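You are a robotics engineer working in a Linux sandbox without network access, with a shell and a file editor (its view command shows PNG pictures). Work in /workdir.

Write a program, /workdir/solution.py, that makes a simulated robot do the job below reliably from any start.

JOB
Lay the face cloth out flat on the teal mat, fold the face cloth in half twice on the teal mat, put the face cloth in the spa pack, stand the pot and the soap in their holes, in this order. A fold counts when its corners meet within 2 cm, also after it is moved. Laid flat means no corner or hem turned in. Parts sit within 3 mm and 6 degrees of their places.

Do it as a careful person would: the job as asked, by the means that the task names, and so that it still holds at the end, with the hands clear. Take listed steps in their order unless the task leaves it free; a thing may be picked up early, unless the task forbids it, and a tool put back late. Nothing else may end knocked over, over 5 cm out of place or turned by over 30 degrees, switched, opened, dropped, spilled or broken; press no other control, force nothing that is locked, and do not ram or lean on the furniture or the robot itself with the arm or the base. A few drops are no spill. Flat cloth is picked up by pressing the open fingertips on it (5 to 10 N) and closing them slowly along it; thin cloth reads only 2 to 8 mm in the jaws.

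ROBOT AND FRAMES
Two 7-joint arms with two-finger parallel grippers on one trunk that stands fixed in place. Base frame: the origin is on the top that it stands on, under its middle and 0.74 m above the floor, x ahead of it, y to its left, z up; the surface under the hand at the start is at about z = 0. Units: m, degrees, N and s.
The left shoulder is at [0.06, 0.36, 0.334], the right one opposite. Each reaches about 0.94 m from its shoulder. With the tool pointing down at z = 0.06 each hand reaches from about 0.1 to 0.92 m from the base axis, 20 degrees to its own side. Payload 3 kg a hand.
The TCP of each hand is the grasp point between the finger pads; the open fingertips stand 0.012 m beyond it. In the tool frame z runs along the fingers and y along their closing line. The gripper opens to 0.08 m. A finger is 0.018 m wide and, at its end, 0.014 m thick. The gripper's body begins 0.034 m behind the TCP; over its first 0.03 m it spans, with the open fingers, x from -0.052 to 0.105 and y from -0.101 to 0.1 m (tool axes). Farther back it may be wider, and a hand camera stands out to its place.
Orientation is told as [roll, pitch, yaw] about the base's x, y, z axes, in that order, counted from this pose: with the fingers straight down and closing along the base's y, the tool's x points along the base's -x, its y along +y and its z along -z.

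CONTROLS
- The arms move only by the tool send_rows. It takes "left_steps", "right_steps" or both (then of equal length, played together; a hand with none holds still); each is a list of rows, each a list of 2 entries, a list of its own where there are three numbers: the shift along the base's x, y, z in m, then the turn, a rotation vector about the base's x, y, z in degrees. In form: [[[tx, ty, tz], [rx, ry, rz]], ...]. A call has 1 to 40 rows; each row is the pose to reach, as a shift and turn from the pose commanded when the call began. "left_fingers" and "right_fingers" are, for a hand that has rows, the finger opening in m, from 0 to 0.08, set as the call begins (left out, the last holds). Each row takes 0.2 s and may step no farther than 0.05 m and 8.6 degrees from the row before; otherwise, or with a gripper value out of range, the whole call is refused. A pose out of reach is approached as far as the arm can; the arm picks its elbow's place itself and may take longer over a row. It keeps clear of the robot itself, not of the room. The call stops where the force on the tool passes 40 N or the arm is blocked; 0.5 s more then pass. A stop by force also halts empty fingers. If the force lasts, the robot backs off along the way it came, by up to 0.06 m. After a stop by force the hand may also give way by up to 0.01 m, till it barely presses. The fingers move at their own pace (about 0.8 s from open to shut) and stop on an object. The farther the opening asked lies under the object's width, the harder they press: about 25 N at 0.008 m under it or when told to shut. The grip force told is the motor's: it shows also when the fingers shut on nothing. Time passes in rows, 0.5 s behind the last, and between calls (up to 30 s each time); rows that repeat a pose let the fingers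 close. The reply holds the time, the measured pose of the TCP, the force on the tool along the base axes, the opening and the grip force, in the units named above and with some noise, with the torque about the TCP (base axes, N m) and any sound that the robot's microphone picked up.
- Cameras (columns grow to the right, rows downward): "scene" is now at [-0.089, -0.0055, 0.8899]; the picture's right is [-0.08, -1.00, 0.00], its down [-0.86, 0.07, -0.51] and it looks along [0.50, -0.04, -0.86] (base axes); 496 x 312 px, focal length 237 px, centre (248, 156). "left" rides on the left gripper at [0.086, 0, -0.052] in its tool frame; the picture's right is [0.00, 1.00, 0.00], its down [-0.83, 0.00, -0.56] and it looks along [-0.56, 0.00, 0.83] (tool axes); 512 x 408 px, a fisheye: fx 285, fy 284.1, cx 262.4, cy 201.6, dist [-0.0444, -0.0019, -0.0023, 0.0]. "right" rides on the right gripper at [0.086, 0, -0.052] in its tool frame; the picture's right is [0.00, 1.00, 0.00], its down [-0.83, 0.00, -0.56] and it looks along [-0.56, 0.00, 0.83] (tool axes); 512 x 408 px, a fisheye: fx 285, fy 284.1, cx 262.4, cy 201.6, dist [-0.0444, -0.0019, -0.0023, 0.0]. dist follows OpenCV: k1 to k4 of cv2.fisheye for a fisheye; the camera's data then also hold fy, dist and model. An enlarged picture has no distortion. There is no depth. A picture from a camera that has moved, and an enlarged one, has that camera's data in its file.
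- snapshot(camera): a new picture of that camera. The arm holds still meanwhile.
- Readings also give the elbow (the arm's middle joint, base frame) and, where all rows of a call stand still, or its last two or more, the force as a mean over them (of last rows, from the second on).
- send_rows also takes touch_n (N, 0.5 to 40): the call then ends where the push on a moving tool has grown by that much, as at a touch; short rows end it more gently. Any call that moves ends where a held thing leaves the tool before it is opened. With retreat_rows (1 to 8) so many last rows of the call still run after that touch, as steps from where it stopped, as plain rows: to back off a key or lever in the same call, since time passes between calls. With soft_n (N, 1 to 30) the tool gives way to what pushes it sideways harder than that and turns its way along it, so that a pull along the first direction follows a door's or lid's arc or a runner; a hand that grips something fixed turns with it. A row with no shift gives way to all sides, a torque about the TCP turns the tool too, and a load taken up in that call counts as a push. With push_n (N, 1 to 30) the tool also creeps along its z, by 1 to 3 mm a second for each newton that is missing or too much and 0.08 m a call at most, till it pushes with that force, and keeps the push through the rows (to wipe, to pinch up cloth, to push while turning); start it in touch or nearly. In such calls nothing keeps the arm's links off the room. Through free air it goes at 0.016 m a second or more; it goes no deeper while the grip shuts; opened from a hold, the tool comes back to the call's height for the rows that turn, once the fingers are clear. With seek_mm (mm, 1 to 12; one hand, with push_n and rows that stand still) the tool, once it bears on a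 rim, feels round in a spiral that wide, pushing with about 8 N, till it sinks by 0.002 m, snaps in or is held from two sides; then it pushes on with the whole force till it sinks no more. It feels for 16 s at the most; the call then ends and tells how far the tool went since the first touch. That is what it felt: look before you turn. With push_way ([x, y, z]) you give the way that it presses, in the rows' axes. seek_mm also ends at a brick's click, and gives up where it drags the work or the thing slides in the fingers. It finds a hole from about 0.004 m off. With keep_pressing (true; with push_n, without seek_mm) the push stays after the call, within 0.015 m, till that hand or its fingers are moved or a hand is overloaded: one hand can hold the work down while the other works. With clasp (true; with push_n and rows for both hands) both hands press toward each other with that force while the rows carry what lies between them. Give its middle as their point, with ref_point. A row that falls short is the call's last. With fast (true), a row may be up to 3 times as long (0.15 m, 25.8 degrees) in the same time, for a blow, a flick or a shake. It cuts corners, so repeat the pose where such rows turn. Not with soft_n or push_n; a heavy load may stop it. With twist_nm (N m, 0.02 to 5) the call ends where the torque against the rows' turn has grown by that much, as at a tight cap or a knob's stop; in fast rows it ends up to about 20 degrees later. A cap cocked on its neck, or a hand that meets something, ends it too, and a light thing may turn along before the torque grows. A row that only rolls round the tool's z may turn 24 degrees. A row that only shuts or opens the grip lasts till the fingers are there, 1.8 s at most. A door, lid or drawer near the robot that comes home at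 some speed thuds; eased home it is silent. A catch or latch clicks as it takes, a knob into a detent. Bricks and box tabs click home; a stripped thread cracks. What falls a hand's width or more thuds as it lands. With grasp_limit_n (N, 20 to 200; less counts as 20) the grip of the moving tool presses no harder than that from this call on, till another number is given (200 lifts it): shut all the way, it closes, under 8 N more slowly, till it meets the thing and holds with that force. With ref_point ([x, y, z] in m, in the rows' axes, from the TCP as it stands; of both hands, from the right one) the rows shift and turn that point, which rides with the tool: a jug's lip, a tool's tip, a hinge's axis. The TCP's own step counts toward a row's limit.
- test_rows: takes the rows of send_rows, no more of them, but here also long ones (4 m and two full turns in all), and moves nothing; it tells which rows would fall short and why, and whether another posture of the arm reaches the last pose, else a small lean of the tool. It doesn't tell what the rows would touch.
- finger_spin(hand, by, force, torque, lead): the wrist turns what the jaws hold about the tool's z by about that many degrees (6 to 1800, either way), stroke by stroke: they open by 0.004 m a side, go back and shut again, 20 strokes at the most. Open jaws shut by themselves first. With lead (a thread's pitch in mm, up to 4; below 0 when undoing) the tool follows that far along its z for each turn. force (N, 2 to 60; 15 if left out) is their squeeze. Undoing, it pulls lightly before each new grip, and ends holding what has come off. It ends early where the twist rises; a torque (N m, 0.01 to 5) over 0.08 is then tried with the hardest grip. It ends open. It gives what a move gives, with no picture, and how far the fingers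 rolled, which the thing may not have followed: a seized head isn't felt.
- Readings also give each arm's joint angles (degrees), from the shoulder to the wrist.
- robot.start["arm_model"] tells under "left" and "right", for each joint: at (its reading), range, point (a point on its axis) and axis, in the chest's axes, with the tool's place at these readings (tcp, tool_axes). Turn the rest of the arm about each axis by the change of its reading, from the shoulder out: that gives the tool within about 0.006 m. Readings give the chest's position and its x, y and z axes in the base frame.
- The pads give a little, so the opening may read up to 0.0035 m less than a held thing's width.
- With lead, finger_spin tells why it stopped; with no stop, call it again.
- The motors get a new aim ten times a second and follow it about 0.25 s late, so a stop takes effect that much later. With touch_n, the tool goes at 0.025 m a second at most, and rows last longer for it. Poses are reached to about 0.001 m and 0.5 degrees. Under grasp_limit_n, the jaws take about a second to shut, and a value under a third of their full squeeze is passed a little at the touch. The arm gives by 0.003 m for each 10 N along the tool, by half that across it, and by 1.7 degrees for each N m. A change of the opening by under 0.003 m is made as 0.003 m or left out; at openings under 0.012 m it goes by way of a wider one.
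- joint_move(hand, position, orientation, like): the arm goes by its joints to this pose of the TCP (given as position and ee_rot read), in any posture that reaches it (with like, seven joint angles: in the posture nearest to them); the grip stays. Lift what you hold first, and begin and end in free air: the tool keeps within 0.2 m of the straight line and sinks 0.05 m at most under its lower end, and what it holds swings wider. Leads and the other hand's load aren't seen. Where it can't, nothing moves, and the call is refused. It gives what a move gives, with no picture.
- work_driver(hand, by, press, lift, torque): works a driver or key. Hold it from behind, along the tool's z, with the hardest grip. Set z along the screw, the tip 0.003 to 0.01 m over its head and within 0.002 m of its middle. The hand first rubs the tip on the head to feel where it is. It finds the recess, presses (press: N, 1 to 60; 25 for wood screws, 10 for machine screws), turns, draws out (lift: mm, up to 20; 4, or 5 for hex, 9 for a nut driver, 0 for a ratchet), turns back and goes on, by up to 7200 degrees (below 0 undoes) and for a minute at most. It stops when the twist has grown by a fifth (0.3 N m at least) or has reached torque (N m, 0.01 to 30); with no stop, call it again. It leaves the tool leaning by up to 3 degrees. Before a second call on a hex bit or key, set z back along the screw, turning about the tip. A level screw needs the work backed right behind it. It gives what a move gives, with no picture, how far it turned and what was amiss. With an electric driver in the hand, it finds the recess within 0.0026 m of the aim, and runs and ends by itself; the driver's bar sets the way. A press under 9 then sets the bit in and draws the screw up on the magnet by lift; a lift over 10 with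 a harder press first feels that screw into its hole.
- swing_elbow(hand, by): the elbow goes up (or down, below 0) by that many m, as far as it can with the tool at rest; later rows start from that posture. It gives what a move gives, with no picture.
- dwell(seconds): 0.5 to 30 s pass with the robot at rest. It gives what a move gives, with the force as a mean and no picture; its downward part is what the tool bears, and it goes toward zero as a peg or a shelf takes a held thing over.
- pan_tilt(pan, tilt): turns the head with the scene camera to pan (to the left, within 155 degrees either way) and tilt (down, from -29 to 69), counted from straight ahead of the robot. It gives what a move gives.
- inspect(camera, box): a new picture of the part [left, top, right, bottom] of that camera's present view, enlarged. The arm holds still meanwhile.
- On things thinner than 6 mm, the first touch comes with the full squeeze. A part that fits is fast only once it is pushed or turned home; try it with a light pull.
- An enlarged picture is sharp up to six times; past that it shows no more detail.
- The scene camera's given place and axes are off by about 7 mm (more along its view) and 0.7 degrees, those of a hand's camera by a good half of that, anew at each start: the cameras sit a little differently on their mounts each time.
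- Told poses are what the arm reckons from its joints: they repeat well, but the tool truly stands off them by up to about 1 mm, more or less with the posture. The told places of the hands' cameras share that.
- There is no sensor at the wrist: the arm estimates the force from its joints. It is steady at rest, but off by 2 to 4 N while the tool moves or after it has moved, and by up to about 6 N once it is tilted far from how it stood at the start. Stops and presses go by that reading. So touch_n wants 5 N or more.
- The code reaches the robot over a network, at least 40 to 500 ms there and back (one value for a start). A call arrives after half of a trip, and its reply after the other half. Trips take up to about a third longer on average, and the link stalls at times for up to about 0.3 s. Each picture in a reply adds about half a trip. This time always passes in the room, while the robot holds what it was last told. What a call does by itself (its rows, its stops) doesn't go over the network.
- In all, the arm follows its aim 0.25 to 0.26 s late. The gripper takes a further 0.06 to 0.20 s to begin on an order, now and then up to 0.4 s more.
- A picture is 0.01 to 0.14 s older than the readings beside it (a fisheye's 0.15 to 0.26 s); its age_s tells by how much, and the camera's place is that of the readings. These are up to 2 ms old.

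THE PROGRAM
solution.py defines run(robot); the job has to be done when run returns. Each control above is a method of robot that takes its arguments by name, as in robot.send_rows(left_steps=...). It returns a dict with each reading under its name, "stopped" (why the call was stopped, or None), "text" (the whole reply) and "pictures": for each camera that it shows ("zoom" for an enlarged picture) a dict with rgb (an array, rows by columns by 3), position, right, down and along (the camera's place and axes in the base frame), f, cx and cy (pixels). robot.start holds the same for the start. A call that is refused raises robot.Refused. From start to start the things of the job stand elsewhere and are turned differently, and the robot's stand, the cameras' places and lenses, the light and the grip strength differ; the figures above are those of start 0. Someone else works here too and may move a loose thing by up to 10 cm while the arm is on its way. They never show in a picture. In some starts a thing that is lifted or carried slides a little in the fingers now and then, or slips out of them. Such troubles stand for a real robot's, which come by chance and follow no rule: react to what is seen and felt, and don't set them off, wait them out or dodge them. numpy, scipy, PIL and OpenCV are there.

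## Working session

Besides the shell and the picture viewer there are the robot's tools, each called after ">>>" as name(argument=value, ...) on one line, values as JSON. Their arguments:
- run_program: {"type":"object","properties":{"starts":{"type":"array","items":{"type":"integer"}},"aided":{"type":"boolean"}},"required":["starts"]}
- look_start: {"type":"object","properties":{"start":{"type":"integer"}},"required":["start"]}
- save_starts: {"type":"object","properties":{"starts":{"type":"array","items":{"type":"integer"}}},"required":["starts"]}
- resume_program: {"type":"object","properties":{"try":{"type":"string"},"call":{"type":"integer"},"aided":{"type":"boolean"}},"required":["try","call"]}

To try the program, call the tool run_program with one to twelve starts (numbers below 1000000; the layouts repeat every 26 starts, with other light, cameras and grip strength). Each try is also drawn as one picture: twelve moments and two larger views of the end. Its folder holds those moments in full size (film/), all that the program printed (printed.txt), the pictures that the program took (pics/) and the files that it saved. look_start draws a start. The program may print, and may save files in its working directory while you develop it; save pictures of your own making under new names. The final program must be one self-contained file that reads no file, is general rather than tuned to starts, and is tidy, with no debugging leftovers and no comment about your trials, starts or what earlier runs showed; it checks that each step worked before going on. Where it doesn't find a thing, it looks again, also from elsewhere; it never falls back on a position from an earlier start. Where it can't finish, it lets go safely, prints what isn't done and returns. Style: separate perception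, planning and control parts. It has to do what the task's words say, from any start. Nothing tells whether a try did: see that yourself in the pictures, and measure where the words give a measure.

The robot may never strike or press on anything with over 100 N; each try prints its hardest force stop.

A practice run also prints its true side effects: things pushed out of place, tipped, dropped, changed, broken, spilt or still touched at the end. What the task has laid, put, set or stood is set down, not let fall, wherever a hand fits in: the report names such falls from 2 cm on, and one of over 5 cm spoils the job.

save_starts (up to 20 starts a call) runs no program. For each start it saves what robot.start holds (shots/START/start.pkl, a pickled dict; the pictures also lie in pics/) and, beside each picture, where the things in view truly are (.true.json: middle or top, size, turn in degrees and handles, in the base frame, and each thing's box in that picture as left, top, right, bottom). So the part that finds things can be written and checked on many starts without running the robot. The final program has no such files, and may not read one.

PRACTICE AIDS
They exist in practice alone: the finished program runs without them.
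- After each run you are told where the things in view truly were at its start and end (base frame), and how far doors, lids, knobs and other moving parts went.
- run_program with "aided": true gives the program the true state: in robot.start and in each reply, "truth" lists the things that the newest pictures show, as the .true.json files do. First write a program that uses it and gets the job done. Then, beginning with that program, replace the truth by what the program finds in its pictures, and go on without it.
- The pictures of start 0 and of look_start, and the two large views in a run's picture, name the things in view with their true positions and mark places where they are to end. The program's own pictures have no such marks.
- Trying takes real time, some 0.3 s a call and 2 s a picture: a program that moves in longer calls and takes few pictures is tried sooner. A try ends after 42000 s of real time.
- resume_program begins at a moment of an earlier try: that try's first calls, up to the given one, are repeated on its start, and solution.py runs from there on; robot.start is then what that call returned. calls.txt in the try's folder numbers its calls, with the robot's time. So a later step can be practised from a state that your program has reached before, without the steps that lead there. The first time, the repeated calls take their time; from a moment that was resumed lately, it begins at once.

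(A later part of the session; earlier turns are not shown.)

View /workdir/view/m.png

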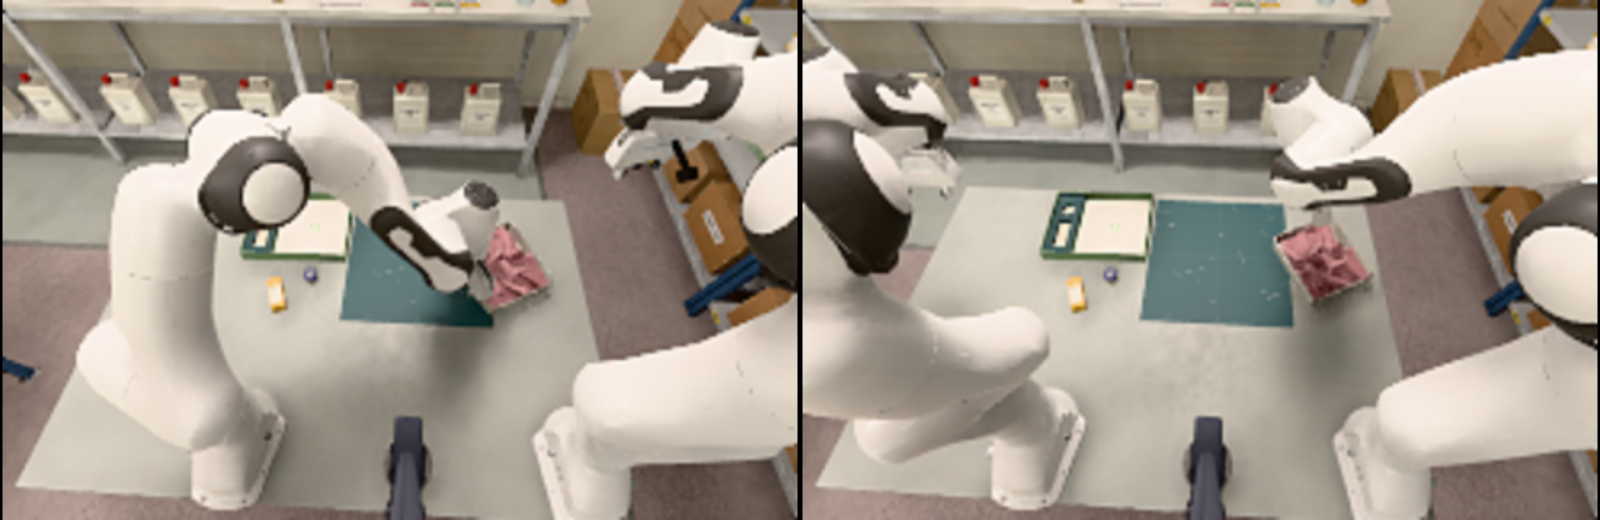

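```bash
cd /workdir; python3 /tmp/pred.py | cut -c1-140; cat tools/dry.py
```

```text
0123 022  6 t 0 pred [1,-3] [-1,1] got [-8,-2] [-8,-6] top 35 sides [296,294,296,300] 4.3/4.3
0123 022  8 t35 pred [4,-14] [3,-7] got [-3,-7] [-1,-8] top 29 sides [299,294,293,300] 3.8/3.8
0123 026 28 t 0 pred [4,-3] [-1,-9] got [-9,-6] [-18,-8] top 30 sides [299,296,303,297] 4.0/4.7
0123 026 33 t 0 pred [4,-4] [0,-12] got [-13,-4] [-14,-8] top 39 sides [296,298,304,296] 4.4/4.4
0123 026 33 t 0 pred [6,-10] [0,-4] got [1,-10] [-14,-12] top 30 sides [296,294,294,300] 4.6/4.2
0123 026 34 t 0 pred [4,-5] [5,-9] got [-9,-6] [-13,-8] top 31 sides [296,299,303,299] 4.0/4.0
0321 026 31 t 0 pred [6,-7] [1,-16] got [-18,-6] [-8,-9] top 19 sides [294,301,302,293] 4.7/4.7
1032 022  3 t35 pred [0,17] [5,12] got [-11,9] [-17,10] top 30 sides [300,290,302,297] 3.8/4.2
1032 022  9 t35 pred [0,11] [2,7] got [-8,11] [-11,12] top 36 sides [297,297,303,299] 4.0/4.0
1032 022 12 t35 pred [2,2] [3,6] got [-9,7] [-11,8] top 29 sides [300,297,298,302] 4.9/3.8
1032 026 26 t 0 pred [3,5] [4,14] got [-12,6] [-17,8] top 23 sides [294,299,294,302] 4.1/4.1
1230 021  1 t 0 pred [5,12] [12,6] got [-10,9] [-9,4] top 17 sides [297,299,302,296] 4.5/4.5
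1230 021  2 t 0 pred [6,1] [15,6] got [-10,19] [17,15] top 18 sides [296,297,295,300] 4.9/3.5
1230 021  3 t 0 pred [8,6] [16,10] got [-8,13] [11,13] top 17 sides [300,294,297,301] 4.2/4.2
1230 021  4 t 0 pred [11,5] [16,8] got [-5,20] [25,17] top 33 sides [301,296,297,300] 4.6/4.3
1230 021  5 t 0 pred [7,18] [14,11] got [-9,15] [6,14] top 17 sides [302,291,301,295] 4.3/4.6
1230 021  7 t 0 pred [5,9] [13,7] got [-5,15] [9,15] top 17 sides [294,300,298,297] 4.6/6.2
1230 021  9 t 0 pred [7,3] [16,9] got [-4,15] [25,12] top 33 sides [297,293,295,301] 4.3/4.0
1230 021 10 t 0 pred [14,5] [12,8] got [-1,7] [-10,6] top 18 sides [297,301,296,299] 4.1/4.3
1230 021 12 t 0 pred [7,3] [10,4] got [-9,13] [-3,9] top 18 sides [300,297,297,298] 4.0/4.1
1230 022  0 t 0 pred [5,1] [0,2] got [-11,4] [-12,1] top 18 sides [298,301,299,300] 4.4/4.6
1230 022  1 t35 pred [2,6] [1,13] got [-12,7] [-13,6] top 19 sides [296,297,292,299] 4.8/4.5
1230 022  2 t55 pred [1,1] [10,9] got [-10,2] [-10,2] top 17 sides [301,298,294,302] 4.9/4.6
1230 022  3 t 0 pred [4,-2] [2,2] got [-11,3] [-14,0] top 18 sides [300,294,296,300] 4.2/4.2
1230 022  4 t35 pred [5,9] [4,5] got [-7,4] [-11,3] top 18 sides [297,298,302,298] 4.6/5.0
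1230 022  5 t55 pred [4,-2] [4,1] got [-8,3] [-10,1] top 29 sides [290,302,298,301] 4.3/4.3
1230 022  7 t55 pred [6,-4] [3,-5] got [-6,-1] [-8,-2] top 31 sides [299,296,300,298] 4.6/4.6
1230 022  8 t55 pred [6,-6] [1,-4] got [-8,3] [-10,0] top 29 sides [297,298,298,300] 4.0/4.2
1230 022 10 t35 pred [2,-1] [3,5] got [4,3] [-7,2] top 17 sides [298,295,294,300] 4.1/4.3
1230 022 12 t 0 pred [5,2] [3,9] got [-9,6] [-16,4] top 19 sides [298,301,296,302] 4.1/4.7
1230 026 26 t 0 pred [3,5] [4,10] got [-8,7] [-13,4] top 18 sides [295,300,296,301] 4.4/4.8
1230 026 28 t 0 pred [3,1] [-1,4] got [-9,4] [-17,4] top 19 sides [298,298,298,301] 4.0/4.0
1230 026 30 t 0 pred [3,1] [3,9] got [-6,4] [-14,5] top 18 sides [298,301,294,302] 4.1/4.2
1230 026 30 t 0 pred [4,-1] [4,2] got [-12,6] [-12,3] top 19 sides [300,296,297,300] 4.2/4.2
1230 026 31 t 0 pred [1,2] [2,6] got [-11,4] [-12,1] top 28 sides [294,300,297,300] 4.7/4.4
1230 026 32 t 0 pred [-1,1] [0,8] got [-20,4] [-13,4] top 21 sides [299,298,294,301] 4.2/4.8
1230 026 32 t 0 pred [2,-6] [0,-3] got [-7,1] [-14,-1] top 18 sides [300,298,296,299] 4.2/4.2
1230 026 34 t 0 pred [6,-5] [2,0] got [-9,2] [-15,2] top 18 sides [299,297,297,302] 4.2/4.3
1230 026 35 t 0 pred [5,-4] [6,2] got [-2,2] [-7,2] top 17 sides [301,296,296,302] 4.3/4.5
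1230 026 36 t 0 pred [2,5] [2,-1] got [-8,2] [-14,-1] top 18 sides [298,300,302,296] 3.9/4.3
1230 026 36 t 0 pred [3,2] [2,8] got [-10,5] [-14,4] top 21 sides [298,299,295,301] 3.9/4.3
1230 026 38 t 0 pred [2,5] [4,9] got [-7,5] [-14,3] top 20 sides [297,300,297,301] 4.3/4.3
2103 022  5 t 0 pred [7,-7] [3,-9] got [-12,-6] [-10,-6] top 19 sides [299,295,300,298] 4.3/4.3
2103 022 10 t 0 pred [4,-8] [6,-14] got [-15,-6] [-9,-6] top 18 sides [298,302,300,294] 4.1/4.3
2103 026 33 t 0 pred [3,0] [1,-2] got [-15,-3] [-10,0] top 17 sides [301,299,298,296] 4.6/4.6
2103 026 38 t 0 pred [2,-9] [6,-5] got [-15,-5] [-8,-9] top 17 sides [299,298,296,300] 4.1/4.3
2301 022  5 t35 pred [3,-8] [3,-4] got [-12,-8] [-9,-7] top 32 sides [297,297,299,303] 4.1/4.1
2301 022  6 t35 pred [1,0] [1,4] got [-15,-4] [-11,-1] top 20 sides [297,298,298,302] 4.3/4.3
2301 022 10 t55 pred [4,-1] [5,-6] got [-9,-10] [-5,-7] top 36 sides [297,298,301,296] 4.8/4.1
2301 026 38 t 0 pred [6,-12] [5,-10] got [-11,-8] [-12,-7] top 33 sides [297,298,299,301] 4.1/4.1
3012 022  2 t 0 pred [0,8] [6,15] got [-10,8] [-11,9] top 17 sides [294,302,295,302] 4.6/4.6
3012 022  4 t55 pred [3,-1] [5,1] got [-6,3] [-4,5] top 32 sides [299,297,298,300] 4.6/4.6
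3012 022  9 t 0 pred [0,2] [4,10] got [-13,3] [-16,5] top 18 sides [296,302,292,300] 4.3/4.3
3012 026 27 t 0 pred [3,-1] [2,-1] got [-8,0] [-12,2] top 18 sides [299,298,299,299] 4.3/4.1
3012 026 36 t 0 pred [3,9] [5,6] got [-11,5] [-12,7] top 18 sides [296,300,299,296] 4.3/3.9
3210 022  8 t 0 pred [1,6] [3,-1] got [-11,6] [-14,4] top 37 sides [298,296,302,295] 3.8/4.0
3210 026 26 t 0 pred [0,13] [3,12] got [-9,6] [-9,9] top 33 sides [297,292,297,296] 4.1/4.1
3210 026 29 t 0 pred [3,9] [6,2] got [-14,6] [-12,5] top 29 sides [298,297,303,296] 4.1/4.1
"""Dry run of solution.py against a fake robot with a crude renderer (catches python errors and refused rows)."""
import sys,os,pickle,json,runpy,numpy as np,cv2
from scipy.spatial.transform import Rotation as Rot
st=sys.argv[1]; FAIL=float(os.environ.get('FAIL',0)); rng=np.random.default_rng(int(os.environ.get('SEED',0)))
U=lambda a:np.array([np.cos(np.radians(a)),np.sin(np.radians(a))])
CAM=np.array([[0,1,0],[-0.829,0,-0.559],[-0.559,0,0.829]]); DOWN=np.diag([-1.,1,-1]); H=('left','right')
def loc(P,c,yaw): d=P-c; return d@U(yaw),d@U(yaw+90)
def box(P,c,yaw,sx,sy): a,b=loc(P,c,yaw); return (abs(a)<sx/2)&(abs(b)<sy/2)
class Fake:
    class Refused(Exception): pass
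    def __init__(s):
        s.start=pickle.load(open('/workdir/shots/%d/start.pkl'%(int(st)%26),'rb'))
        T=json.load(open('/workdir/shots/%d/pics/000_scene.true.json'%(int(st)%26)))['things']
        g=lambda n,k='centre':next(([np.array(t[k][:2]),t.get('yaw',0),0.0] for t in T if t['name']==n and k in t),None)
        s.mat=g('teal mat','top'); s.tray=g('face cloth tray') or [g('face cloth')[0],90,0]; s.pack=g('spa pack'); s.pot=g('night cream pot'); s.soap=g('boxed soap')
        s.cloth=['tray']; s.held={}; s.s=dict(s.start,stopped=None,text='',pictures={}); s.n=0; s.rays={}; s.w={}
    def shape(s):
        k=s.cloth[0]
        if k=='tray': return s.tray[0],s.tray[1],0.17,0.195,0.02
        return (s.cloth[1],s.cloth[2])+{'curl':(.23,.3,.005),'flat':(.298,.3,.005),'strip':(.148,.305,.008),'square':(.155,.16,.02)}[k]
    def render(s,p):
        h,w=p['rgb'].shape[:2]; key=(w,p['f'])
        if key not in s.rays:
            u,v=np.meshgrid(np.arange(w)+.5-p['cx'],np.arange(h)+.5-p['cy']); x,y=u/p['f'],v/p.get('fy',p['f'])
            if p.get('model')=='fisheye':
                td=np.hypot(x,y)+1e-9; t=td.copy()
                for _ in range(8): t=td/(1+sum(k*t**(2*i+2) for i,k in enumerate(p['dist'])))
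                s.rays[key]=np.stack([np.sin(t)*x/td,np.sin(t)*y/td,np.cos(t)],-1)
            else: s.rays[key]=np.stack([x,y,np.ones_like(x)],-1)
        D=s.rays[key]@np.array([p['right'],p['down'],p['along']]); o=np.array(p['position']); S=(D[...,:2]/np.maximum(-D[...,2:],1e-3)).astype(np.float32)
        im=np.full((h,w,3),150.); P=lambda z:o[:2]+S*(o[2]-z)
        im[box(P(0),s.mat[0],0,.39,.39)]=(40,95,100); L=[]
        pc,py=s.pack[:2]; hp=pc+U(py)*.1033-U(py+90)*.0516; hs=pc+U(py)*.1033+U(py+90)*.036
        holes=lambda Q:(np.linalg.norm(Q-hp,axis=-1)<.0195)|box(Q,hs,py,.037,.089)
        L+=[(.004,lambda Q:box(Q,pc,py,.286,.212),(215,210,200)),(.002,lambda Q:box(Q,*s.tray[:2],.19,.21),(150,148,145))]
        for z in(.008,.012,.017,.022): L.append((z,lambda Q:box(Q,pc+U(py)*.103,py,.074,.2)&~holes(Q),(30,75,80)))
        for z in(0,.007,.014,.021,.028,.035): L.append((z,lambda Q:box(Q,pc,py,.286,.212)&~box(Q,pc,py,.276,.202),(70,105,55)))
        L.append((.039,lambda Q:box(Q,*s.tray[:2],.19,.21)&~box(Q,*s.tray[:2],.182,.202),(225,222,220)))
        if 'cloth' not in s.held.values() or s.cloth[0]=='tray': c=s.shape(); L.append((c[4],lambda Q:box(Q,*c[:4]),(200,130,140)))
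        for dz in(0,.008,.016,.023,.027,.032): L.append((s.pot[2]+dz,lambda Q:np.linalg.norm(Q-s.pot[0],axis=-1)<.0175,(50,50,110) if dz>.02 else (220,220,220)))
        for dz in(0,.004,.009,.013,.018,.022,.027): L.append((s.soap[2]+dz,lambda Q:box(Q,*s.soap[:2],.033,.085),(200,165,60)))
        for z,f,col in sorted(L,key=lambda l:l[0]): im[f(P(z))]=col
        return cv2.GaussianBlur(im,(0,0),0.6).astype(np.uint8)
    def snapshot(s,camera):
        s.n+=1; p=dict(s.start['pictures'][camera])
        if camera in H:
            T=Rot.from_euler('xyz',s.s[camera+'_ee_rot'],degrees=True).as_matrix()@DOWN; A=CAM@T.T
            p.update(position=np.array(s.s[camera+'_position'])+T@[.086,0,-.052],right=A[0],down=A[1],along=A[2])
        p['rgb']=s.render(p)
        if os.environ.get('SAVE'): cv2.imwrite('%03d.png'%s.n,p['rgb'][...,::-1])
        c=s.shape(); k=s.cloth[0]; L={'strip':[(.07,-.15),(.08,-.152),(.08,.148),(.07,.15)],'square':[(.07,-.07),(.08,-.07),(.08,-.09),(.07,-.07)]}.get(k,[(-.15,-.15),(.15,-.15),(.15,.15),(-.15,.15)])
        T=[dict(name='face cloth',centre=[*c[0],0],own_corners=[[*(c[0]+l),.005] for l in L],top_z=.02,lies_open={'strip':.5,'square':.28}.get(k,1))]
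        return dict(s.s,pictures={camera:p},stopped=None,truth=T)
    def inspect(s,camera,box):
        assert all(isinstance(b,int) for b in box) and box[0]<box[2] and box[1]<box[3]
        r=s.snapshot(camera); return dict(r,pictures={'zoom':r['pictures'][camera]})
    def test_rows(s,**k): json.dumps(k); s.n+=1; return dict(stopped=None,text='left hand would fall short' if rng.random()<FAIL else 'every row is in reach',pictures={})
    def send_rows(s,**k):
        s.n+=1; s.s=dict(s.s,stopped=None); L=set(); json.dumps(k); rel=[]
        for h in H:
            if h+'_steps' not in k: assert h+'_fingers' not in k; continue
            R=k[h+'_steps']; assert 1<=len(R)<=40; L.add(len(R)); p,q=np.zeros(3),Rot.identity(); p0=np.array(s.s[h+'_position'])
            f=k.get(h+'_fingers')
            if f is not None:
                s.last=f or getattr(s,'last',.08)
                assert 0<=f<=0.08; s.s[h+'_width']=f; s.s[h+'_grip_force']=20 if f==0 else 0
                if f>0 and h in s.held: rel.append((h,s.held.pop(h),p0))
                if f==0 and h in s.held: s.s[h+'_width']=s.w[h]
                elif f==0 and p0[2]<0.045 and rng.random()>FAIL:
                    n=next((n for n in('pot','soap') if np.linalg.norm(getattr(s,n)[0]-p0[:2])<.01),'cloth'); s.held[h]=n
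                    s.s[h+'_width']={'pot':.0336,'soap':.0326}.get(n) or {'strip':.009 if s.last>.045 else .004,'square':.016 if s.last>.065 else .009}.get(s.cloth[0],.004); s.w=dict(getattr(s,'w',{}),**{h:s.s[h+'_width']}); s.at=p0
            for a,b in R:
                b=Rot.from_rotvec(b,degrees=True); assert np.linalg.norm(a-p)<=0.05 and np.degrees((b*q.inv()).magnitude())<=8.6,(a,p); p,q=np.array(a),b
            p1=p+p0
            if 'touch_n' in k and h not in s.held:
                for n,ht in(('pot',.032),('soap',.027)):
                    t=getattr(s,n)
                    if s.s[h+'_width']<.01 and np.linalg.norm(t[0]-p1[:2])<.01 and p1[2]<t[2]+ht+.012: p1[2]=t[2]+ht+.012; s.s['stopped']='touch'
            if abs(p0[2]-.028)<.002 and abs(p1[2]-.028)<.002 and len(R)>2 and h not in s.held and f is None and np.linalg.norm(p)>.005: s.tray[0]=s.tray[0]+np.array(R[-2][0][:2])-R[0][0][:2]
            assert p1[2]>0.008,p1
            s.s[h+'_position']=list(p1); e=(q*Rot.from_euler('xyz',s.s[h+'_ee_rot'],degrees=True)).as_euler('xyz',degrees=True); s.s[h+'_ee_rot']=list(e)
            if s.held.get(h) in('pot','soap'):
                setattr(s,s.held[h],[p1[:2],e[2]+90,max(p1[2]-.0275,0)])
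                if rng.random()<FAIL/2: getattr(s,s.held.pop(h))[2]=0; s.s[h+'_width']=0; s.s['stopped']='the held thing left the tool'
            elif h in s.held and rng.random()<FAIL/8: s.held.pop(h); s.s[h+'_width']=0; s.s['stopped']='the held thing left the tool'; s.cloth=['curl',s.mat[0],20]
        for h,n,p0 in rel[:1]:
            if n!='cloth': getattr(s,n)[2]=.008 if box(p0[:2],*s.pack[:2],.28,.21) else 0; continue
            c=s.cloth; site=np.array([.5,s.mat[0][1]+.005])
            if np.linalg.norm(p0-s.at)<.01 or (len(rel)==2 and c[0]=='strip' and np.linalg.norm(p0[:2]-s.at[:2])<.3 and p0[2]<.03): continue
            if c[0]=='square' and s.w[h]<.012: s.cloth=['strip',site+[.015,0],0] if abs(p0[1]-site[1])>.085 and p0[2]<.026 else c; continue
            if c[0]=='square' and p0[1]<s.mat[0][1]+.19 and p0[2]<.035: s.cloth=['square',p0[:2],0]; continue
            if len(rel)==2: s.cloth=['curl',site,0] if c[0]=='tray' else ['strip',site+[.015,0],0] if c[0]=='flat' and p0[2]<.03 else ['flat',site,2]
            elif c[0]=='strip' and p0[2]<.048: s.cloth=['square',c[1]-[0,.075],0]
            elif c[0]=='square' and p0[1]>s.mat[0][1]+.19: s.cloth=['square',s.pack[0]-U(s.pack[1])*.038,s.pack[1]-90]
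            else: s.cloth=['curl',site,35]
        assert len(L)==1; s.s['t']+=0.2*L.pop()+0.7
        return s.s
    def __getattr__(s,n):
        assert n in('pan_tilt','dwell','swing_elbow','joint_move'),n
        return lambda **k: s.s
os.makedirs('/tmp/dry_start'+st,exist_ok=True); os.chdir('/tmp/dry_start'+st)
f=Fake(); runpy.run_path('/workdir/solution.py')['run'](f); print('dry ok',f.n,round(f.s['t']),file=sys.stderr)
```

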